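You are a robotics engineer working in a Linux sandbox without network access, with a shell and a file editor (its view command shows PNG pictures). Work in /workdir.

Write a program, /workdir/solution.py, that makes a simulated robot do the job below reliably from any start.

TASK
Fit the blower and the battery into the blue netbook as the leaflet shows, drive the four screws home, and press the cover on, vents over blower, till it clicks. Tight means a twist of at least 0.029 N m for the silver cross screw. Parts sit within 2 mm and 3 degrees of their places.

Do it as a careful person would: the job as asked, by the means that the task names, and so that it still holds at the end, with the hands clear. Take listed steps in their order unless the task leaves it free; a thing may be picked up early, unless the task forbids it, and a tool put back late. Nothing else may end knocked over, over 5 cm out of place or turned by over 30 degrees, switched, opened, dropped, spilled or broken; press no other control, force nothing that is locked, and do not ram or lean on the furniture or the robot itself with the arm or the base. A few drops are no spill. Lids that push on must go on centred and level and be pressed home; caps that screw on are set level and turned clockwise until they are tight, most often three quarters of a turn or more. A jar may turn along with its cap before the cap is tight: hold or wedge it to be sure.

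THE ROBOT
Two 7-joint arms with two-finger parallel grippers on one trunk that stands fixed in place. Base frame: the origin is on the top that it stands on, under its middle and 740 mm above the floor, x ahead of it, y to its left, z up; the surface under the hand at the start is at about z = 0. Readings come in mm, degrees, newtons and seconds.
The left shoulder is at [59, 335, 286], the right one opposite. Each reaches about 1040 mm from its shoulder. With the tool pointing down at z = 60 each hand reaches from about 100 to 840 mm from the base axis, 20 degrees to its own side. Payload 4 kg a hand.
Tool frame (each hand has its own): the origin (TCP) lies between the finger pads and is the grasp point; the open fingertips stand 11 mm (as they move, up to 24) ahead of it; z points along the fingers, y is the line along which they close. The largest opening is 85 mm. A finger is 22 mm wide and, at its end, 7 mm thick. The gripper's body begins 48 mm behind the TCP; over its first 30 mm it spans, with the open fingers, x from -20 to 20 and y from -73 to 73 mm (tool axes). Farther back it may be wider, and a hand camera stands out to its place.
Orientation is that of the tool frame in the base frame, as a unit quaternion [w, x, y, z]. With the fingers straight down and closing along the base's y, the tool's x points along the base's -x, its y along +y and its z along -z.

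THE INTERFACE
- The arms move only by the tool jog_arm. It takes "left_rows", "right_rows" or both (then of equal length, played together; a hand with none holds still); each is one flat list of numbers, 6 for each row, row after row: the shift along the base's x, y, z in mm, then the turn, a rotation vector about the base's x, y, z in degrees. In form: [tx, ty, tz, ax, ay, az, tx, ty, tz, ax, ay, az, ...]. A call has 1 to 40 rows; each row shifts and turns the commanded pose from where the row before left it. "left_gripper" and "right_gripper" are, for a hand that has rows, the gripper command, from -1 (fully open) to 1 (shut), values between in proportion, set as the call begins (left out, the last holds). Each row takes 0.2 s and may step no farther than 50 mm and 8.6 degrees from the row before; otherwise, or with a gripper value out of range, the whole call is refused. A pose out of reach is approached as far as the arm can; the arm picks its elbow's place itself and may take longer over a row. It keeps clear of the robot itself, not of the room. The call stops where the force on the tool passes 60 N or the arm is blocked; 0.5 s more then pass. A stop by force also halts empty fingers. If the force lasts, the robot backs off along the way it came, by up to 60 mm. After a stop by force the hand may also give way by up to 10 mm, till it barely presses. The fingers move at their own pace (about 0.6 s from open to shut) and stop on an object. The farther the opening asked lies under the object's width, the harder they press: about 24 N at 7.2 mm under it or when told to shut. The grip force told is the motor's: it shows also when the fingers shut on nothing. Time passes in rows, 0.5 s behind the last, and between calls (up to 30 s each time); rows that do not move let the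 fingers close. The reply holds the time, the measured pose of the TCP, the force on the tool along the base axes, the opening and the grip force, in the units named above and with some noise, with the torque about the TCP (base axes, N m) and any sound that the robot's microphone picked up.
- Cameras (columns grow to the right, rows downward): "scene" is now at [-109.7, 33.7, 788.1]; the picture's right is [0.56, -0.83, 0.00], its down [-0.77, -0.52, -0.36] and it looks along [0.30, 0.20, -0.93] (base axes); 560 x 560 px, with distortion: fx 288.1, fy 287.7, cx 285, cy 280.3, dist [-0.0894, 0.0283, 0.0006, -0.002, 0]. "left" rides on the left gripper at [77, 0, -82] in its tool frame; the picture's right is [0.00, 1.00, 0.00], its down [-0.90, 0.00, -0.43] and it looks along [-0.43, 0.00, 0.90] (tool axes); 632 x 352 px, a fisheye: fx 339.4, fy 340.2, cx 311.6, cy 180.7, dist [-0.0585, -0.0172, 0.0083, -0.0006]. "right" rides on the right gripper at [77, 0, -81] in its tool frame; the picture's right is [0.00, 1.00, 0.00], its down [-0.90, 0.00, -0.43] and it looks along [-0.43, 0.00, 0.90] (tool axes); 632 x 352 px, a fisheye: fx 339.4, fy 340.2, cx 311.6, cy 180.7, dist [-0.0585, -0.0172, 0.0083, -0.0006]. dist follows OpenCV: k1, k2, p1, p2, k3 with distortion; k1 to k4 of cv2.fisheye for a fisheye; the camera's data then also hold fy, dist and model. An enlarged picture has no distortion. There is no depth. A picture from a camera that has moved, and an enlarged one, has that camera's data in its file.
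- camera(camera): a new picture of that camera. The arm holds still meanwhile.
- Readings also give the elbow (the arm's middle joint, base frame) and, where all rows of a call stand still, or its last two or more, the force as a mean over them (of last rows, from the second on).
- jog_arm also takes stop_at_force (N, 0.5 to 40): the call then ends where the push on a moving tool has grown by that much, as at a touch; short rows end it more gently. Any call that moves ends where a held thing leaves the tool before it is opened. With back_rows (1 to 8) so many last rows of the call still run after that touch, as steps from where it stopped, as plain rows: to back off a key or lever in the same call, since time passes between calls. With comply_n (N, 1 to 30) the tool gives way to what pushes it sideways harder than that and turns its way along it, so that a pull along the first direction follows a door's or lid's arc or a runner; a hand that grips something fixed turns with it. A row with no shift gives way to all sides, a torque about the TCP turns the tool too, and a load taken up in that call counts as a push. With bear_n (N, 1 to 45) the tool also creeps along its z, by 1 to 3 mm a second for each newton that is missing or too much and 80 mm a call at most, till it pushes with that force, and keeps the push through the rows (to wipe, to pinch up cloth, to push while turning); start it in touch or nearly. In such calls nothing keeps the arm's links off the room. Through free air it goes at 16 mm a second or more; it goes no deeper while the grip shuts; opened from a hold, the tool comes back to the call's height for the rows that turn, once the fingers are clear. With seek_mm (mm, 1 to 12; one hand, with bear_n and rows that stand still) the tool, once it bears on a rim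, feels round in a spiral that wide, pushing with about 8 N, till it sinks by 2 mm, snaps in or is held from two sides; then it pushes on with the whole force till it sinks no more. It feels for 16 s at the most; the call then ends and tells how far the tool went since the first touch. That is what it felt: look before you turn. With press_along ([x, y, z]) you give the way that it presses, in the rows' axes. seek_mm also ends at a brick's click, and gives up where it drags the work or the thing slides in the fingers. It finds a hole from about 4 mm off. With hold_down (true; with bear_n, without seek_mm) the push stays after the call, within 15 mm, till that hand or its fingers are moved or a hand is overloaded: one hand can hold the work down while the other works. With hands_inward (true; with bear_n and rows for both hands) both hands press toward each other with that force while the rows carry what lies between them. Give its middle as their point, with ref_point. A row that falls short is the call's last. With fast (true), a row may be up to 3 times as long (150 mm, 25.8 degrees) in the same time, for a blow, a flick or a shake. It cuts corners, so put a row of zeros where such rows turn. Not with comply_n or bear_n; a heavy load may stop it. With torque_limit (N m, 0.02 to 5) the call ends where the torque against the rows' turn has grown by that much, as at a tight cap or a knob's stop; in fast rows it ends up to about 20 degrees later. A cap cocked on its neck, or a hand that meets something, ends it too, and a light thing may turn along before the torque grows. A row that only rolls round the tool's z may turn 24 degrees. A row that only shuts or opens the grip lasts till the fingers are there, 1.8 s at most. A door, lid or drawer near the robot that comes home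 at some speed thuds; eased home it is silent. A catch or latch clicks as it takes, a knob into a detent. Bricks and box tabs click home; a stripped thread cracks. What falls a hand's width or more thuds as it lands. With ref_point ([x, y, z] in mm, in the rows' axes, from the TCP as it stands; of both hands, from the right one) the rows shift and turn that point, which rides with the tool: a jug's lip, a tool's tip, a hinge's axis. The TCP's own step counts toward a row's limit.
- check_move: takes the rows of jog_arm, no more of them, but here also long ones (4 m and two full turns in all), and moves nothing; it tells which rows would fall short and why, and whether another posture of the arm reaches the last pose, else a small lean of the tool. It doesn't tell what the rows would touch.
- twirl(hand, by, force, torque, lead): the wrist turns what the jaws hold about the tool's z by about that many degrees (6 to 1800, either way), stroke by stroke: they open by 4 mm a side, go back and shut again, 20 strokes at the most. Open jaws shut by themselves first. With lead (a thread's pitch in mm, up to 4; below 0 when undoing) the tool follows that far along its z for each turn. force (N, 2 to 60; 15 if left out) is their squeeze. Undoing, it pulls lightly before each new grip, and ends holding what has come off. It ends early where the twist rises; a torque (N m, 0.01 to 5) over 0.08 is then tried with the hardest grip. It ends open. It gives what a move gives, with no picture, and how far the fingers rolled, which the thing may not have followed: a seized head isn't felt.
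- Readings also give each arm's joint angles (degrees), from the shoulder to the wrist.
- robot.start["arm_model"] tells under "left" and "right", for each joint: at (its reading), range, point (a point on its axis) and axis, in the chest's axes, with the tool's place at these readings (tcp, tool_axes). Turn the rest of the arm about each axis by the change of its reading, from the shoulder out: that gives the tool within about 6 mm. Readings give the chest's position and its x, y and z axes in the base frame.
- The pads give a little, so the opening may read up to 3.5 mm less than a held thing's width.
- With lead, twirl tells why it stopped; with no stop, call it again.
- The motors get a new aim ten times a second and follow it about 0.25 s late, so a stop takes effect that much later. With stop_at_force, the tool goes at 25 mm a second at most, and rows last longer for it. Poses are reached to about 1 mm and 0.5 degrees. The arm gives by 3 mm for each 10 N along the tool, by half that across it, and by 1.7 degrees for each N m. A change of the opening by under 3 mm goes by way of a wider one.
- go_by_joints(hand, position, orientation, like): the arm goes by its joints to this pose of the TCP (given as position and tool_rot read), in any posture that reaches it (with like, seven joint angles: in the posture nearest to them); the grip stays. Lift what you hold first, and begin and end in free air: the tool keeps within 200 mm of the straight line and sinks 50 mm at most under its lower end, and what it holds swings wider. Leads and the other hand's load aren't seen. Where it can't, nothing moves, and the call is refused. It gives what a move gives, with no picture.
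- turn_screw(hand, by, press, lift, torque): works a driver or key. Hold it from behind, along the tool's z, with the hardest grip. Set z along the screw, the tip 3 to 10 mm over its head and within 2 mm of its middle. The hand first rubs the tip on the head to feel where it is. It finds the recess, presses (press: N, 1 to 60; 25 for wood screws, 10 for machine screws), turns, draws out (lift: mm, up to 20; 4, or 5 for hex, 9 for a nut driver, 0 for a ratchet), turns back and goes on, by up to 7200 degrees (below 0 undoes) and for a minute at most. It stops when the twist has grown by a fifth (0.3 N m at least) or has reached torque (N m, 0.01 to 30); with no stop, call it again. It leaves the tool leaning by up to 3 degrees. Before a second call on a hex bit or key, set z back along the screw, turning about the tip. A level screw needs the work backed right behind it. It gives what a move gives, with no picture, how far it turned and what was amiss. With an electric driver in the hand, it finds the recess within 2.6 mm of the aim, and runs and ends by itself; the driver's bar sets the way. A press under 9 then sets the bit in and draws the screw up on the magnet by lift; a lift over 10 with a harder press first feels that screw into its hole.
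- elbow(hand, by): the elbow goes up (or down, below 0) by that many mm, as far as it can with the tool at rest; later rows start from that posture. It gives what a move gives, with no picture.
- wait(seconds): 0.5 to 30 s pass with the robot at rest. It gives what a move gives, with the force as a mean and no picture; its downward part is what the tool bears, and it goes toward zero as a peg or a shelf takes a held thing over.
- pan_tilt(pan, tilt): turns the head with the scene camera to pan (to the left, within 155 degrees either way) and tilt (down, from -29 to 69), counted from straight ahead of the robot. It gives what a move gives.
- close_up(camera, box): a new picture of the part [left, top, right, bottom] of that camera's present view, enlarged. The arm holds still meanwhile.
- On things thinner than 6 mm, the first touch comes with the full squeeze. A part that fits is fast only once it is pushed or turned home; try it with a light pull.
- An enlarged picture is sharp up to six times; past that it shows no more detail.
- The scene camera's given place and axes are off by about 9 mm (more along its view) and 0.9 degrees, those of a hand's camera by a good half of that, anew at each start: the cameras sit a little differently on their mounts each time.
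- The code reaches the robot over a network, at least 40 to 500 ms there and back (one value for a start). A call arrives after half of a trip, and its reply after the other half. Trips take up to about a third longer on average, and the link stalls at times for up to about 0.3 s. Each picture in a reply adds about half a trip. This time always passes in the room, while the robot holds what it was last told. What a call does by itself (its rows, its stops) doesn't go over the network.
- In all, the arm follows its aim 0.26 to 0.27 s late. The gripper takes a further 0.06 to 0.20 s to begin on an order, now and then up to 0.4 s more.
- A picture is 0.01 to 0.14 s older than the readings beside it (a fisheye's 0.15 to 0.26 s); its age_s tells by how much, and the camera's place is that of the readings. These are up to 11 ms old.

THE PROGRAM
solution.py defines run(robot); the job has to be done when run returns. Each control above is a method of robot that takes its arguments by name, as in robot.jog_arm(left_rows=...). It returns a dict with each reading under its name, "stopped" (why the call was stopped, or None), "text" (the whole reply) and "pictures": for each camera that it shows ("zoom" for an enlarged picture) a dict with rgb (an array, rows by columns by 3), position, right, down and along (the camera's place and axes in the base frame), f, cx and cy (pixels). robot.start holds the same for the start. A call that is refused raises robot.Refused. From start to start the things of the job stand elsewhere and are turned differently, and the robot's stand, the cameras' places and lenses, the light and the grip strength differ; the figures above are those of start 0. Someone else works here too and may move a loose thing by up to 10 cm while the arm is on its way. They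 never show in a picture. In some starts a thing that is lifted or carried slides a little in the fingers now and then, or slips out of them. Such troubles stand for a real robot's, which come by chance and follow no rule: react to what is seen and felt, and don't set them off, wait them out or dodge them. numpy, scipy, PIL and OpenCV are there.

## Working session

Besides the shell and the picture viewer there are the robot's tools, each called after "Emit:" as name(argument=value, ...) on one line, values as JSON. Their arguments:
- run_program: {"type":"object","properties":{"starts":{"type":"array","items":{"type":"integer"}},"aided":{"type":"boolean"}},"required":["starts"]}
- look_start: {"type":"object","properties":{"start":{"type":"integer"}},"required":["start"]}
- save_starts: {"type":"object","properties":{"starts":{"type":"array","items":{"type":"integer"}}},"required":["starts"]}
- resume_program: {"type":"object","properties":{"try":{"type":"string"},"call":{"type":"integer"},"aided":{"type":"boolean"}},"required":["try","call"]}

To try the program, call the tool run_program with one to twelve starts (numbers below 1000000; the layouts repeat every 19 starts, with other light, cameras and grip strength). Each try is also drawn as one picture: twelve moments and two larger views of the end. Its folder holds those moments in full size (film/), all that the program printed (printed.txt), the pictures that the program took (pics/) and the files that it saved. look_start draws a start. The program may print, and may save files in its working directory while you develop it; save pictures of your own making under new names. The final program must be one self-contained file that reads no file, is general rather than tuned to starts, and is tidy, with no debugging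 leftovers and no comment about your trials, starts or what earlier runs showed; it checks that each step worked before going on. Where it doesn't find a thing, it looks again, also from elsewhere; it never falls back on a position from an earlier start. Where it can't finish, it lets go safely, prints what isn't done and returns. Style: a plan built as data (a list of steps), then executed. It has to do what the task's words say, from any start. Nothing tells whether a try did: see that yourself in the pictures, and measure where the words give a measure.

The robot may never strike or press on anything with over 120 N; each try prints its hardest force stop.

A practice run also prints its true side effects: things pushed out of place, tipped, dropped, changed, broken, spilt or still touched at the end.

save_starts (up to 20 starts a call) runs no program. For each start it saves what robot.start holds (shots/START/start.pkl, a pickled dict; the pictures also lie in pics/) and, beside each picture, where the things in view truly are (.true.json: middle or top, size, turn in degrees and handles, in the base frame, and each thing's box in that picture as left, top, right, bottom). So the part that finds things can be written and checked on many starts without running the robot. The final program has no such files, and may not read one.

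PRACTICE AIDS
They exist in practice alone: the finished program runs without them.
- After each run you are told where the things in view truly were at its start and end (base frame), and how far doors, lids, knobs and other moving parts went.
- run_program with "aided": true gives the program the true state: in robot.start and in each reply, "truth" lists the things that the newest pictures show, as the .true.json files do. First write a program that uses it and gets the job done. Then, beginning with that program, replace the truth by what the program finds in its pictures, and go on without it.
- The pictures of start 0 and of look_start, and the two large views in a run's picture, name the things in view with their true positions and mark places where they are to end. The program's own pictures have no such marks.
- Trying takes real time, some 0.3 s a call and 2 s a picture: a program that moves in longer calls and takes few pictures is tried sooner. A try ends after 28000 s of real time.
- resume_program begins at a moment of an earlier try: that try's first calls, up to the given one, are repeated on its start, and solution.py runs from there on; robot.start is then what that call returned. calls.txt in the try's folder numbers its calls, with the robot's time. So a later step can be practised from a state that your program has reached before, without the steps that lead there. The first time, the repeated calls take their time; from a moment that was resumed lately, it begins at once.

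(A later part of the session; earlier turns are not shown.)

```bash
cd /workdir; cat src/d_finding.py; cat src/a_geometry.py
```

```text
# ---------------------------------------------------------------- finding screws

Sighting = namedtuple("Sighting", "pose ring cross")
PITCH = 0.7


def fourfold(image, centre, scale):
    """How much of the pattern round this pixel, or round one close by, repeats with each quarter turn."""
    rings = np.multiply.outer(np.arange(1.2, 2.2, 0.15), np.exp(2j * np.pi * np.arange(48) / 48))
    rings = np.add.outer(corners(*[np.linspace(-0.6, 0.6, 7)] * 2) @ (1, 1j), rings).reshape(-1, 48) / scale
    samples = cv2.remap(image, np.float32(centre[0] + rings.real), np.float32(centre[1] + rings.imag), cv2.INTER_LINEAR)
    power = (np.abs(np.fft.rfft(samples.reshape(49, -1, 48)) / 48) ** 2).mean(1)
    return np.max(power[:, 4::4].sum(1) / (power[:, 2:].sum(1) + 0.012 ** 2))


def screw_heads(views, middle, radius, base, count=1):
    """Where a round head with a cross in it shows, for screws that stand at the height `base`."""
    scale = 0.1 if radius < 20 else 0.22
    chart = Chart(views, middle[:2] - radius - 4, middle[:2] + radius + 4, base + SCREW.level, scale)
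    if not chart.seen.any():
        return []
    image = cv2.GaussianBlur(shades(chart.rgb), (0, 0), max(0.7, 0.16 / scale)) * np.float32((1, 2, 4))
    slopes = (cv2.Sobel(image, -1, 1, 0) + 1j * cv2.Sobel(image, -1, 0, 1)) / (8 * scale)
    power = (np.abs(slopes) ** 2).sum(-1) + 0.05 ** 2
    weight, direction = power ** 0.25, (slopes ** 2).sum(-1) / power
    steps = np.arange(-int(4.5 / scale), int(4.5 / scale) + 1) * scale
    offsets = steps + 1j * steps[:, None]

    def gather(values, kernel):
        return cv2.filter2D(values.astype(np.float32), -1, kernel.astype(np.float32))

    rim, outward = np.exp(-((np.abs(offsets) - 3.1) / 0.5) ** 2), np.exp(2j * np.angle(offsets))
    ring = (gather(weight * direction.real, rim * outward.real)
            + gather(weight * direction.imag, rim * outward.imag)) / gather(weight, rim)
    ring *= cv2.erode(chart.seen.astype(np.uint8), np.ones((int(5 / scale),) * 2), borderValue=0)
    brass = gather(image[..., 1] < -1, np.abs(offsets) < 2.4) * scale ** 2 > 1.5
    return [Sighting(flat(*chart.place((column, row)), base), value,
                     0 if brass[row, column] else fourfold(image[..., 0], (column, row), scale))
            for column, row, value in peaks(ring, 5 / scale, count, 0.45)]


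def is_screw(head):
    return head.cross > 0.25 and (head.ring > 0.77 or head.cross > 0.75)


def screw_shows(view, pose):
    """Does a screw stand at this pose? From a slant it is its shank that stands out."""
    heads = screw_heads([view], pose[:3, 3], 4, pose[2, 3])
    shank, beside = (shades(view.sample(apply(pose, points)[None])[0][0]) for points in
                     (corners(range(-2, 3), range(-2, 3), (3,)), np.c_[disc(0, 0, 8), np.full(25, 3)]))
    return bool(heads and heads[0].ring > 0.6) or np.mean(length(shank - np.median(beside, 0)) > 0.2) > 0.2


def brightness(view, pose, points, rows):
    """The logarithm of the brightness at these points, which are in the axes of `pose`, as so many rows."""
    return np.log(view.sample(apply(pose, points).reshape(rows, -1, 3))[0].mean(-1) + 10)


def threads(view, middle, radius):
    """Poses at which stripes of the thread's pitch show along x, on a patch no wider than a shank."""
    scale, found = 0.15, []
    steps, along = np.arange(-radius - 4, radius + 4, scale), np.arange(-17, 18)[None] * scale
    grid, window = np.stack(np.broadcast_arrays(steps, steps[:, None], 0), -1), np.cos(along * np.pi / 5.6)
    for yaw in range(0, 180, 15):
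        colours, clear = view.sample(apply(flat(*middle, yaw), grid))
        fine = np.log(colours.mean(-1) + 10)
        fine -= cv2.GaussianBlur(fine, (17, 1), 0.4 / scale)
        waves = [sum(cv2.filter2D(fine, -1, window * wave(2 * np.pi * along / (PITCH * share))) ** 2 for wave in (np.sin, np.cos))
                 for share in (0.88, 0.96, 1.04)]
        purity = (np.max([cv2.blur(power, (1, 13)) for power in waves], 0) * 2 / along.size
                  / (cv2.blur(cv2.filter2D(fine ** 2, -1, window ** 2), (1, 13)) + 0.003))
        beside = np.roll(purity, int(4 / scale), 0) + np.roll(purity, -int(4 / scale), 0)
        found += [(value, flat(*middle, yaw) @ flat(steps[column], steps[row]))
                  for column, row, value in peaks((purity - beside / 2) * clear, 4 / scale, 5, 0.24)]
    best = []
    for _, pose in sorted(found, key=lambda entry: -entry[0]):
        if sum(apart(pose, other) < 4 for other in best) < 3:
            best.append(pose)
    return best[:20]


def lying_screws(view, middle, radius, base):
    """Where a thread shows with a screw's outline round it and a smooth head beside it, as level poses."""
    fits = []
    for shank, way in itertools.product(threads(view, (*middle[:2], base + 4), radius), (0, 180)):
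        fit = measure(LYING_SCREW, [view], shank @ flat(yaw=way) @ flat(2.3, 0, -4), 1.6, (1, 1, 0, 0, 0, 8))
        head = brightness(view, fit.pose, corners(np.linspace(1.8, 3.2, 8), np.linspace(-2.6, 2.6, 9), (5,)), 8)
        body = brightness(view, fit.pose, corners(np.linspace(-4.5, 0, 30), np.linspace(-1.3, 1.3, 9), (4,)), 30)
        if fit.score > 0.6 and head.std(0).mean() < 0.12 and head.mean() > body.mean() + 0.05:
            fits.append((fit.score - 2 * head.std(0).mean(), fit.pose))
    return [pose for _, pose in sorted(fits, key=lambda entry: -entry[0])]


def head_down_screw(view, head):
    """If this round thing is a bright screw that stands on its head, its flat tip over the middle: its pose."""
    base = head.pose[2, 3]
    pose = flat(*view.ground(view.pixels(apply(head.pose, (0, 0, SCREW.level))), base + 5)[:2], base)

    def rings(pose, height, *radii):
        return brightness(view, pose, np.vstack([np.c_[disc(0, 0, r), np.full(25, height)] for r in radii]), len(radii))

    def shine(pose):
        *tip, chamfer = rings(pose, SCREW.level, 0.4, 1.05, 1.65)
        return np.min(tip) - np.ptp(tip) - np.percentile(chamfer, 70)

    rim, beside = rings(pose, 5, 2.9, 4.2)
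    if head.ring < 0.7 or np.percentile(rim, 20) < np.median(beside) + 0.15:
        return None
    pose = max((pose @ flat(*shift) for shift in corners(*[np.linspace(-1.5, 1.5, 16)] * 2)), key=shine)
    return pose if shine(pose) > 0.05 else None


# ---------------------------------------------------------------- finding the screwdriver

def is_handle(rgb):
    return shades(rgb)[..., 2] > 0.6


def fallen_driver(views, low, high, base):
    """The best fit of a lying screwdriver to the patches of its handle's green within a rectangle, or None."""
    fits = []
    for own in by_camera(views):
        chart = Chart(own, np.subtract(low, 90), np.add(high, 90), base + LYING_DRIVER.level, 1)
        for outline in patches(chart, morph(morph(is_handle(chart.rgb), cv2.MORPH_OPEN, 1), cv2.MORPH_DILATE, 20), 3000, 15000):
            middle, (first, second), yaw = cv2.minAreaRect(outline)
            fits += [fit_lying(LYING_DRIVER, own, flat(*middle, base, yaw + 90 * (second > first) + way) @ flat(-ahead), 7,
                               (10, 10, 10, 0, 5, 10)) for way in (0, 180) for ahead in (8, 18, 28, 38)]
    return max(filter(convincing, fits), key=lambda fit: fit.score, default=None)


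def driver_by_its_collar(view, tool, pose):
    """The pose of a held screwdriver whose handle ends where `pose` has it.

    A collar that doesn't show has swung behind the handle.
    """
    grip = inverse(tool) @ pose
    pivot = tool @ frame(apply(grip, (0, 0, HANDLE_END)) + (8.5, 0, 0))
    straight = swung(pose, pivot, np.degrees(np.arctan2(grip[0, 2], -grip[2, 2])))
    fits = [measure(COLLAR, [view], swung(straight, pivot, swing), 1.5, (0, 0, 0, 0.5, 4, 0), pivot)
            for swing in (-8, 0, 8, 16)]
    best = max(fits, key=lambda fit: fit.score * fit.shown ** 0.4 - 0.004 * tilt_of(inverse(pose) @ fit.pose))
    return best.pose if best.score > 0.5 else swung(straight, pivot, -14)


# ---------------------------------------------------------------- the table and what stands on it

def table_pixels(chart):
    """Where the chart shows the bare green table."""
    tint = cv2.GaussianBlur(shades(chart.rgb), (0, 0), 0.8)
    greenish = chart.seen & (tint[..., 2] > 0.08) & (tint[..., 2] < 0.5)
    usual = np.median(tint[greenish], 0) if greenish.any() else np.zeros(3)
    return chart.seen & np.all(np.abs(tint - usual) < (0.9, 0.25, 0.45 * usual[2]), -1)


def balanced(views):
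    """One camera's views, with their colours scaled so that the table looks as it does to the others."""
    views = list(filter(None, views))
    chart = Chart(views, (-80, -700), (600, 750), 0, 5)
    table = chart.rgb[table_pixels(chart)]
    for view in views if len(table) else ():
        view.rgb *= MAT / np.median(table, 0)
    return views


def morph(mask, operation, size):
    kernel = cv2.getStructuringElement(cv2.MORPH_ELLIPSE, (2 * int(size) + 1,) * 2)
    return cv2.morphologyEx(mask.astype(np.uint8), operation, kernel) > 0


def patches(chart, mask, least, most=np.inf):
    """The outlines, on the table, of the mask's patches whose area lies within these bounds."""
    outlines, _ = cv2.findContours(mask.astype(np.uint8), cv2.RETR_EXTERNAL, cv2.CHAIN_APPROX_SIMPLE)
    return [chart.place(outline[:, 0]).astype(np.float32) for outline in outlines
            if least < cv2.contourArea(outline) * chart.scale ** 2 < most]


def specks(views, low, high, blocks):
    """The places of screw-sized things that lie by themselves on the table, outside these boxes."""
    chart = Chart(views, np.subtract(low, 15), np.add(high, 15), 9, 0.5)
    table = table_pixels(chart)
    other = morph(~table, cv2.MORPH_CLOSE, 2) & ~chart.shadow(blocks)
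    found = []
    for outline in patches(chart, other, 9, 130):
        middle, radius = cv2.minEnclosingCircle(outline)
        inside = np.all(np.clip(middle, low, high) == middle)
        if inside and radius < 10 and chart.at(table, disc(*middle, radius + 2)).mean() > 0.7:
            found.append(np.array(middle))
    return found


def leaflet_box(chart, table, hull):
    """The leaning board whose foot is the hull's longest side that faces the robot."""
    left, right = max(zip(hull, np.roll(hull, -1, 0)), key=lambda side: (side[0] - side[1])[1] - 2.5 * np.ptp(side, 0)[0])
    along = unit(left - right)
    on_line = hull[np.abs((hull - right) @ (along[1], -along[0])) < 9] @ along - right @ along
    ends = np.array([on_line.min(), on_line.max()])
    free = chart.at(table, right + np.outer(ends + (-14, 14), along))
    ends += max(0, 420 - np.ptp(ends)) * np.where(free, 0, (-1, 1))
    foot = flat(*right, 0, np.degrees(np.arctan2(-along[0], along[1])))
    return box(foot @ frame(turn=(0, 19, 0)), (0, 200), ends, (-100, 285))


class Terrain:
    """The cells of the table that are taken. Small patches count as low things, large ones as tall."""

    LOW, HIGH, SCALE = (-120, -1100), (900, 1200), 2

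    def __init__(self, chart, taken):
        self.chart, self.tall = chart, morph(morph(taken, cv2.MORPH_OPEN, 27), cv2.MORPH_DILATE, 14)
        self.mark(taken)

    def mark(self, taken):
        self.taken = taken
        self.layers = [(self.SCALE * cv2.distanceTransform(np.uint8(~mask), cv2.DIST_L2, 5).clip(0, 999), height)
                       for mask, height in ((taken, 22), (morph(taken & self.tall, cv2.MORPH_DILATE, 6), 80))]

    def add(self, outline):
        self.mark(self.taken | self.chart.filled(outline))

    def carve(self, view):
        """Free the cells in which a picture shows the bare table."""
        bare = table_pixels(Chart([view], self.LOW, self.HIGH, 0, self.SCALE))
        self.mark(morph(self.taken & ~bare, cv2.MORPH_OPEN, 2))

    def distance(self, points):
        return np.min([np.hypot(self.chart.at(gaps, points), np.maximum(np.asarray(points)[..., 2] - height, 0))
                       for gaps, height in self.layers], 0)


# The window's corner juts into the room: how far it is from the back wall and from the left wall.
WINDOW = 165, 1120


def surroundings(views, known):
    """The walls, the leaflets and whatever else stands on the table besides the `known` boxes."""
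    chart = Chart(views, Terrain.LOW, Terrain.HIGH, 0, Terrain.SCALE)
    table = table_pixels(chart)
    top = np.vstack([patch for patch in patches(chart, morph(table, cv2.MORPH_OPEN, 6), 20000) if patch[:, 0].min() < 400])
    far, right, left = top[top[:, 1] > -200, 0].max(), top[:, 1].min(), top[:, 1].max()
    walls = [box(flat(), along, across, (0, 3000)) for along, across in (
        ((far, 3000), (-3000, 3000)), ((-3000, 3000), (left, 3000)), ((far - WINDOW[0], 3000), (-3000, left - WINDOW[1])))]
    (_, r0), (c1, r1) = chart.cell([(0, right + 30), (far - 30, left - 30)]).astype(int)
    busy = np.zeros_like(table)
    busy[r0:r1, :c1] = (morph(chart.seen, cv2.MORPH_ERODE, 10) & ~table)[r0:r1, :c1]
    busy &= ~morph(chart.shadow(known), cv2.MORPH_DILATE, 4)
    tint = shades(chart.rgb) - np.median(shades(chart.rgb[table]), 0)
    paper = busy & (tint[..., 0] > 0) & (np.abs(tint[..., 1]) < 0.35)
    leaflets = []
    for outline in patches(chart, morph(morph(paper, cv2.MORPH_CLOSE, 2), cv2.MORPH_OPEN, 1), 20000):
        hull = cv2.convexHull(outline)[:, 0]
        if hull[:, 0].min() > 200:
            leaflets.append(leaflet_box(chart, table, hull))
            busy &= ~morph(chart.filled(hull), cv2.MORPH_DILATE, 5)
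    return {"walls": walls, "leaflets": leaflets, "clutter": [Terrain(chart, morph(busy, cv2.MORPH_OPEN, 2))]}
"""Fits a blower and a battery into a netbook, drives the battery's four screws home and presses the cover on.

Things are found by matching painted models to enlarged pictures, and measured by fitting the models' edges.
One arm works at a time, along routes that keep clear of everything seen. Each seat is felt for, and each
result is checked in a picture, by the twist or by the click. The plan is the list of steps at the end.

Lengths are in mm, angles in degrees and forces in N. A pose is a 4 x 4 matrix, in the base frame unless said
otherwise. A thing's own axes are called u and v where they are level; u runs along its length.
"""

import contextlib
import itertools
from collections import Counter, namedtuple
from functools import partial
from operator import contains

import cv2
import numpy as np
from scipy.optimize import least_squares
from scipy.spatial.transform import Rotation


class Trouble(Exception):
    """Something that a step cannot put right by itself."""


# ---------------------------------------------------------------- frames

def frame(shift=(0, 0, 0), turn=(0, 0, 0)):
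    """A 4 x 4 pose from a shift and a rotation vector."""
    pose = np.eye(4)
    pose[:3, :3] = cv2.Rodrigues(np.radians(np.array(turn, float)))[0]
    pose[:3, 3] = shift
    return pose


def flat(x=0.0, y=0.0, z=0.0, yaw=0.0):
    return frame((x, y, z), (0, 0, yaw))


def apply(pose, points):
    return np.asarray(points, float) @ pose[:3, :3].T + pose[:3, 3]


def inverse(pose):
    return np.linalg.inv(pose)


def swung(pose, pivot, angle):
    """The pose after a turn about the pivot's y axis."""
    return pivot @ frame(turn=(0, angle, 0)) @ inverse(pivot) @ pose


def turn_of(pose):
    return np.degrees(Rotation.from_matrix(pose[:3, :3]).as_rotvec())


def yaw_of(pose):
    return np.degrees(np.arctan2(pose[1, 0], pose[0, 0]))


def tilt_of(pose):
    return np.degrees(np.arccos(np.clip(pose[2, 2], -1, 1)))


def apart(a, b):
    """The level distance between two poses."""
    return np.hypot(*(a - b)[:2, 3])


def length(vectors):
    return np.linalg.norm(vectors, axis=-1)


def unit(vectors):
    return vectors / np.maximum(length(vectors), 1e-9)[..., None]


def corners(*spans):
    return np.array(list(itertools.product(*spans)), float)


DOWN = frame(turn=(0, 180, 0))


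class Box(namedtuple("Box", "pose half")):
    def corners(self):
        return apply(self.pose, corners(*[(-half, half) for half in self.half]))

    def distance(self, points):
        excess = np.abs(apply(inverse(self.pose), points)) - self.half
        return length(np.maximum(excess, 0)) + np.minimum(excess.max(-1), 0)


def box(pose, *spans):
    spans = np.array(spans, float)
    return Box(pose @ frame(spans.mean(1)), (spans[:, 1] - spans[:, 0]) / 2)
```

```bash
cd /workdir; for s in 126 127 128; do echo == $s; grep -n "no free way\|REFUSED\|TROUBLE\|best_grasp.*Grasp" runs/054_start$s/trace.txt | grep -B2 "no free way\|REFUSED" | cut -c1-220 | head -24; done; sed -n 1,179p src/b_models.py | grep -n "NETBOOK" 
```

```text
== 126
178:[219 p55 t432]   best_grasp screw 5 -> Grasp(right [7.5, 0.0, 25.2, 180.0, 0.0] [71.0, 50.0, 0.0, 79.0, 0.0, 50.0, -71.0] 23)
180:[222 p56 t436]   best_grasp screw 5 -> Grasp(right [7.5, 0.0, 25.2, 180.0, 0.0] [71.0, 50.0, 0.0, 79.0, 0.0, 50.0, -71.0] 23)
187:[230 p56 t452] TROUBLE OutOfReach('the right arm has no free way') at travel < approach < carry < set_down < move_aside < pick < stand_stray
190:[231 p56 t484] TROUBLE OutOfReach('the right arm has no free way') at travel < approach < carry < set_down < put_away < recover
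193:[232 p56 t515] TROUBLE OutOfReach('the right arm has no free way') at travel < approach < carry < set_down < put_away < recover
196:[233 p56 t547] TROUBLE OutOfReach('the right arm has no free way') at travel < approach < carry < set_down < put_away < recover
199:[233 p56 t547] TROUBLE OutOfReach('the right arm has no free way') at travel < approach < carry < set_down < put_away < recover
202:[233 p56 t547] TROUBLE OutOfReach('the right arm has no free way') at travel < approach < carry < set_down < put_away < recover
== 127
311:[399 p76 t673]   best_grasp screw 7 -> Grasp(right [17.0, -0.0, 23.4, 0.0, 55.0] [127.0, 79.0, 50.0, 70.0, -14.0, 89.0, -129.0] 12)
313:[404 p77 t681]   best_grasp screw 7 -> Grasp(right [17.0, -0.0, 23.4, 0.0, 55.0] [132.0, 77.0, 50.0, 77.0, -11.0, 80.0, -125.0] 0)
315:[405 p77 t683] TROUBLE OutOfReach('the right arm has no free way') at travel < approach < take < pick < stand_stray
--
328:[410 p78 t718]   best_grasp screw 7 -> Grasp(right [17.0, 0.0, 23.4, 0.0, 55.0] [128.0, 79.0, 50.0, 72.0, -13.0, 87.0, -128.0] 16)
330:[413 p79 t722]   best_grasp screw 7 -> Grasp(right [17.0, 0.0, 23.4, 0.0, 55.0] [129.0, 78.0, 50.0, 73.0, -12.0, 85.0, -127.0] 14)
332:[414 p79 t724] TROUBLE OutOfReach('the right arm has no free way') at travel < approach < take < pick < stand_stray
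--
345:[419 p80 t759]   best_grasp screw 7 -> Grasp(right [17.0, 0.0, 23.4, 0.0, 55.0] [129.0, 78.0, 50.0, 73.0, -12.0, 85.0, -127.0] 14)
347:[422 p81 t763]   best_grasp screw 7 -> Grasp(right [17.0, 0.0, 23.4, 0.0, 55.0] [132.0, 77.0, 50.0, 77.0, -11.0, 80.0, -125.0] 0)
349:[423 p81 t765] TROUBLE OutOfReach('the right arm has no free way') at travel < approach < take < pick < stand_stray
--
362:[428 p82 t800]   best_grasp screw 7 -> Grasp(right [17.0, -0.0, 23.4, 0.0, 55.0] [134.0, 77.0, 50.0, 79.0, -10.0, 78.0, -124.0] -10)
364:[431 p83 t804]   best_grasp screw 7 -> Grasp(right [16.7, 0.0, 24.8, -0.0, 49.0] [100.0, 66.0, 0.0, 70.0, 19.0, 89.0, -162.0] 4)
366:[432 p83 t806] TROUBLE OutOfReach('the right arm has no free way') at travel < approach < take < pick < stand_stray
--
379:[437 p84 t840]   best_grasp screw 7 -> Grasp(right [17.0, 0.0, 23.4, 0.0, 55.0] [131.0, 78.0, 50.0, 75.0, -11.0, 82.0, -126.0] 7)
381:[440 p85 t845]   best_grasp screw 7 -> Grasp(right [17.0, 0.0, 23.4, 0.0, 55.0] [128.0, 79.0, 50.0, 71.0, -13.0, 87.0, -128.0] 17)
383:[441 p85 t847] TROUBLE OutOfReach('the right arm has no free way') at travel < approach < take < pick < stand_stray
--
396:[446 p86 t882]   best_grasp screw 7 -> Grasp(right [17.0, -0.0, 23.4, -0.0, 55.0] [128.0, 79.0, 50.0, 71.0, -13.0, 87.0, -128.0] 16)
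398:[449 p87 t886]   best_grasp screw 7 -> Grasp(right [17.0, 0.0, 23.4, 0.0, 55.0] [128.0, 79.0, 50.0, 71.0, -13.0, 87.0, -128.0] 17)
400:[450 p87 t888] TROUBLE OutOfReach('the right arm has no free way') at travel < approach < take < pick < stand_stray
--
== 128
224:[308 p64 t646]   best_grasp screw 6 -> Grasp(left [0.0, 7.5, 25.2, -90.0, 0.0] [56.0, 36.0, 0.0, 121.0, 0.0, 22.0, -146.0] -12)
232:[329 p70 t702]   best_grasp screw 6 -> Grasp(left [0.0, 7.5, 25.2, -90.0, 0.0] [56.0, 36.0, 0.0, 121.0, 0.0, 22.0, -146.0] -2)
239:[343 p70 t747]    !! REFUSED go_by_joints go_by_joints was refused: it found no way there; nothing moved left from [102.0, 63.0, 2.0, 79.0, 26.0, 87.0, -158.0] to [102.0, 65.0, 2.0, 79.0, 26.0, 86.0, -159.0] [132.0, 
243:[346 p70 t755]    !! REFUSED go_by_joints go_by_joints was refused: it found no way there; nothing moved left from [101.0, 66.0, 0.0, 78.0, 28.0, 86.0, -161.0] to [101.0, 63.0, 0.0, 79.0, 27.0, 87.0, -160.0] [132.0, 
244:[347 p70 t758]   best_grasp screw 6 -> Grasp(left [16.9, 0.0, 24.1, 0.0, 52.0] [-0.0, 70.0, -50.0, 129.0, -22.0, 9.0, 127.0] -4)
246:[350 p71 t762]   best_grasp screw 6 -> Grasp(left [16.7, 0.0, 24.8, -0.0, 49.0] [38.0, 54.0, 0.0, 139.0, 75.0, -51.0, 16.0] 4)
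254:[362 p71 t803]    !! REFUSED go_by_joints go_by_joints was refused: it found no way there; nothing moved left from [37.0, 32.0, -17.0, 141.0, 61.0, -15.0, 54.0] to [42.0, 14.0, -26.0, 143.0, 47.0, 15.0, 94.0] [210.0,
--
301:[425 p78 t944]   best_grasp screw 6 -> Grasp(left [16.7, 0.0, 24.8, 0.0, 49.0] [164.0, 69.0, 50.0, 138.0, -20.0, 19.0, -102.0] 20)
304:[431 p80 t957]   best_grasp screw 6 -> Grasp(left [17.0, 0.0, 23.4, -0.0, 55.0] [133.0, 59.0, 0.0, 136.0, 63.0, 47.0, 164.0] 18)
306:[433 p80 t972]    !! REFUSED go_by_joints go_by_joints was refused: it found no way there; nothing moved left from [88.0, 34.0, -33.0, 145.0, 41.0, 40.0, -32.0] to [133.0, 49.0, 0.0, 138.0, 57.0, 51.0, 173.0] [124.0,
307:[434 p80 t979]    !! REFUSED go_by_joints go_by_joints was refused: it found no way there; nothing moved left from [108.0, 42.0, -18.0, 141.0, 50.0, 47.0, 69.0] to [133.0, 49.0, 0.0, 138.0, 57.0, 51.0, 173.0] [124.0,
308:[435 p80 t983]    !! REFUSED go_by_joints go_by_joints was refused: it found no way there; nothing moved left from [118.0, 46.0, -12.0, 140.0, 55.0, 51.0, 119.0] to [133.0, 49.0, 0.0, 138.0, 57.0, 51.0, 173.0] [124.0
309:[435 p80 t983]    !! REFUSED go_by_joints go_by_joints was refused: it found no way there; nothing moved left from [118.0, 46.0, -12.0, 140.0, 55.0, 51.0, 119.0] to [125.0, 48.0, -6.0, 139.0, 56.0, 51.0, 146.0] [124.
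310:[435 p80 t983]    !! REFUSED go_by_joints go_by_joints was refused: it found no way there; nothing moved left from [118.0, 46.0, -12.0, 140.0, 55.0, 51.0, 119.0] to [121.0, 47.0, -9.0, 139.0, 56.0, 51.0, 132.0] [122.
311:[436 p80 t987]    !! REFUSED go_by_joints go_by_joints was refused: it found no way there; nothing moved left from [113.0, 49.0, -21.0, 139.0, 59.0, 58.0, 124.0] to [125.0, 48.0, -6.0, 139.0, 56.0, 51.0, 146.0] [124.
--
325:[444 p81 t1007]   best_grasp screw 6 -> Grasp(left [17.0, 0.0, 23.4, -0.0, 55.0] [136.0, 60.0, 0.0, 140.0, 70.0, 46.0, 157.0] 28)
327:[447 p82 t1012]   best_grasp screw 6 -> Grasp(left [17.0, -0.0, 23.4, 0.0, 55.0] [134.0, 59.0, 0.0, 137.0, 65.0, 47.0, 162.0] 24)
329:[450 p82 t1022]    !! REFUSED go_by_joints go_by_joints was refused: it found no way there; nothing moved left from [102.0, 29.0, 26.0, 145.0, 32.0, 40.0, 91.0] to [134.0, 49.0, 0.0, 139.0, 58.0, 50.0, 171.0] [124.0,
330:[451 p82 t1026]    !! REFUSED go_by_joints go_by_joints was refused: it found no way there; nothing moved left from [114.0, 38.0, 8.0, 142.0, 48.0, 47.0, 128.0] to [134.0, 49.0, 0.0, 139.0, 58.0, 50.0, 171.0] [124.0,
331:[452 p82 t1029]    !! REFUSED go_by_joints go_by_joints was refused: it found no way there; nothing moved left from [120.0, 44.0, -0.0, 141.0, 55.0, 51.0, 147.0] to [134.0, 49.0, 0.0, 139.0, 58.0, 50.0, 171.0] [124.0
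332:[452 p82 t1029]    !! REFUSED go_by_joints go_by_joints was refused: it found no way there; nothing moved left from [120.0, 44.0, -0.0, 141.0, 55.0, 51.0, 147.0] to [127.0, 46.0, -0.0, 140.0, 57.0, 51.0, 159.0] [149.
333:[453 p82 t1033]    !! REFUSED go_by_joints go_by_joints was refused: it found no way there; nothing moved left from [104.0, 52.0, -31.0, 139.0, 63.0, 72.0, 146.0] to [134.0, 49.0, 0.0, 139.0, 58.0, 50.0, 171.0] [124.
105:NETBOOK = Model([
```

```bash
cd /workdir; sed -n 85,179p src/b_models.py; cat dev/off.py dev/tr.sh
```

```text
        for part, raster in zip(self.parts, self.rasters):
            heights[self.within(raster, points)] = part.top
        return heights

    def painted(self, yaw, scale):
        """The thing from above, `scale` mm a pixel, and the pixels that belong to it or its edge."""
        half, fine = int(self.radius / scale) + 4, 3
        size = (2 * half + 1) * fine
        image, mask = np.full((size, size, 3), MAT, np.uint8), np.zeros((size, size), np.uint8)
        for part in self.parts:
            outline = part.outline @ flat(yaw=yaw)[:2, :2].T * fine / scale + (size - 1) / 2
            cv2.fillPoly(image, [np.round(outline).astype(np.int32)], part.colour)
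            cv2.fillPoly(mask, [np.round(outline).astype(np.int32)], 1)
        image = cv2.resize(image, (2 * half + 1,) * 2, interpolation=cv2.INTER_AREA)
        return image, cv2.dilate(mask[1::fine, 1::fine], np.ones((5, 5), np.uint8))


HOLES = ((-107, -60), (-60, -17), (60, -17), (107, -60))
TABS = [(u, v + 50) for u, v in HOLES]

NETBOOK = Model([
    Part(rect(-139.9, 139.9, -94.9, 94.9, 6), 24, BLUE, BLUER, 4.5),
    Part(rect(-137.8, 137.8, -92.8, 92.8, 4), 23.6, BLACK, WARMER),
    Part(rect(-137, 137, -92, 92), 10, BLACK),
    Part(rect(-133, 133, -89, 89), 10, GREY),
    Part(rect(-40, 133, 4, 88), 12.6, BLUE, BLUER),
    Part(rect(-110, -58, 75, 90), 20, COPPER),
    Part(rect(12, 44, 36, 68), 14.8, SILVER, LIGHTER),
    Part(np.array([(-58, 77), (-36, 77), (-20, 71), (-8, 57), (7, 48), (39, 48),
                   (39, 56), (9, 56), (-3, 63), (-15, 77), (-34, 85), (-58, 85)]), 18, COPPER),
    *[Part(rect(u - 9.5, u + 9.5, v - 1.5, v + 1.5), 15, DARK) for u in (-86.5, 86.5) for v in (-22, -78)],
    *[Part(rect(u - 1.5, u + 1.5, -44, -28), 15, DARK) for u in (-102, 102)],
    Part(rect(66, 88, 30, 74), 15, MAT),
    Part(rect(68.9, 85.1, 35.9, 62.1), 15.6, WHITE, LIGHTER),
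    Part(rect(19.9, 40.1, 4.9, 11.1), 15.6, WHITE, LIGHTER),
    *[Part(rect(119.9, 135.1, v - 7.1, v + 7.1), 18.1, WHITE, LIGHTER) for v in (18, 42, 66)],
    *[Part(rect(u - 9, u + 9, -88, -29), 18, BLACK) for u in (-125, 125)],
    *[Part(disc(u, v, 4.2), 16.4, BRASS, WARMER) for u, v in HOLES],
], level=16, spacing=5)

BLOWER = Model([
    Part(rect(24, 35.7, -4.1, 6.1), 4.9, BLACK, DARKER, 4.3),
    Part(rect(-35.7, -16, -24.1, -13.9), 4.9, BLACK, DARKER, 4.3),
    Part(disc(30, 1, 2), 4.9, MAT),
    Part(disc(-30, -19, 2), 4.9, MAT),
    Part(np.vstack([disc(0, -3, 24.45, 180, 360), [[24.45, 27.8], [-24.45, 27.8]]]), 8.2, SILVER, ANYHOW, 0.9),
    Part(disc(0, -3, 17.45), 8.3, DARK, DARKER),
    Part(disc(0, -3, 6.8), 9, WHITE, LIGHTER),
], level=8, spacing=2)

BATTERY = Model([
    *[Part(around(u, v, 7), 8, BLACK, DARKER, 7.2) for u, v in TABS],
    *[Part(disc(u, v, 2.25), 7.8, MAT, LIGHTER) for u, v in TABS],
    Part(rect(20.5, 39.5, 26, 34), 7, WHITE),
    Part(rect(-99.8, 99.8, -25.85, 25.85), 9, BLACK, DARKER, -0.5),
    Part(rect(58, 94.4, -3.35, 18.7), 9.7, WHITE, LIGHTER),
], level=10, spacing=3)

STRIPS = (73.7, -66.1)
COVER = Model([
    Part(rect(-139.9, 139.9, -94.9, 94.9, 8), 5.4, BLUE, BLUER, 3),
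    *[Part(rect(u - 1.35, u + 1.35, v - 6.45, v + 6.45), 6.5, BLACK, DARKER)
      for u in np.linspace(-110.8, -58.8, 11) for v in (24, 40, 56)],
    Part(rect(-22, 60, -33, -4), 6, (45, 70, 110)),
    *[Part(rect(-109.7, 109.7, v - 4.9, v + 4.9, 2), 12.6, BLACK, WARMER, 7) for v in STRIPS],
], level=6, spacing=5)

# The upright screwdriver as the hand that holds it sees it: the lower end of its handle, and that of its collar.
HANDLE_END = 39.7
HANDLE_BODY = [Part(disc(0, 0, 8.6), 52, GREEN, None, 40.5), Part(disc(0, 0, 8.6), 127, GREEN, None, 52)]
DRIVER = Model([Part(disc(0, 0, 8.5), HANDLE_END, GREEN, GREENER), *HANDLE_BODY], level=128, spacing=0.7, round_=True)
COLLAR = Model([Part(disc(0, 0, 5.1), 22.3, BLACK, DARKER), Part(disc(0, 0, 5.2), 39, BLACK, None, 23.1), *HANDLE_BODY],
               level=128, spacing=0.4, round_=True)

HANDLE = np.array([(-31, 5), (-26, 8.1), (-19, 8.5), (-8, 7.2), (2, 8.3), (15, 9.8), (34, 10.6), (46, 10.4),
                   (64.5, 9.3), (67, 4)])
LYING_DRIVER = Model([
    Part(rect(-64, -45, -2, 2), 10.6, SILVER, ANYHOW),
    Part(rect(-45, -31, -4.6, 4.6), 10.6, BLACK, DARKER),
    Part(np.vstack([HANDLE * (1, -1), HANDLE[::-1]]), 10.6, GREEN, ANYHOW),
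    Part(rect(-14, 16, -7, 7), 10.6, DARK),
], level=10.6, spacing=3)

FOOT = Model([
    Part(disc(0, 0, 29.9), 5.2, BLACK, DARKER, 0.4),
    Part(disc(0, 0, 11), 39, BLACK, None, 5.2),
], level=4, spacing=3, round_=True)

SCREW = Model([Part(disc(0, 0, 3.05), 12, SILVER, ANYHOW)], level=12, spacing=0.5, round_=True)

LYING_SCREW = Model([
    Part(np.vstack([disc(-4.6, 0.65, 1.3, 90, 180), disc(-4.6, -0.65, 1.3, 180, 270), [(0.9, -1.95), (0.9, -3.5)],
                    disc(4.2, -0.9, 2.6, 270, 360), disc(4.2, 0.9, 2.6, 0, 90), [(0.9, 3.5), (0.9, 1.95)]]),
         3.2, SILVER, ANYHOW),
], level=3.2, spacing=0.5)
from v import *
import types,re
_h=open('/workdir/dev/hooks.py').read()
import pickle as _pk
_Fitter=Fitter
exec(_h[_h.index('SHAPES={'):_h.index('def snapshot')]); exec(_h[_h.index('def _unbox'):_h.index('STATES={}')])
class Rob:
    Refused=RuntimeError
def offline(run,step):
    d=f'/workdir/runs/{run}'
    if os.path.exists(d+'/states.bin'): S,C=stream(d+'/states.bin')[step],stream(d+'/calls.bin')
    else: S=pickle.load(open(d+'/states.pkl','rb'))[step]; L,C=pickle.load(open(d+'/log.pkl','rb'))
    return restore(Rob(),S,[c[2] for c in C[:S['call']] if 'left_position' in c[2]][-1] if S['call'] else S['start'])
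def why(f,hand,pose,opening,touching):
    q,sp=hand.linkage.solve(pose,0); room=dict(f.room); out={}
    for k,v in room.items():
        f.room.clear(); f.room[k]=v; out[k]=round(float(hand.clearance(q,opening,touching=touching,alone=True)[0]))
    f.room.clear(); base=hand.clearance(q,opening,alone=True)[0]; f.room.update(room)
    return q[0].round(),sp.round(),round(base),{k:v for k,v in out.items() if v<min(8,base-1)}
#!/bin/sh
awk -F'[][ ]' -v a=$2 -v b=$3 '$2>=a && $2<=b' /workdir/runs/$1/trace.txt | grep -v "screw_heads\|measure\|jog {'[a-z]*_gripper': [-0]\|specks\|fit_lying\|best_grasp.*Grasp\|42 -> \[\]\| hold \|lower_fingers.*True\|raise the hand" | sed 's/| screws/|/; s/j3,7 [^o]*open/open/; s/\.0\([],]\)/\1/g; s/SCREW_//g' | cut -c1-${4:-170}
```

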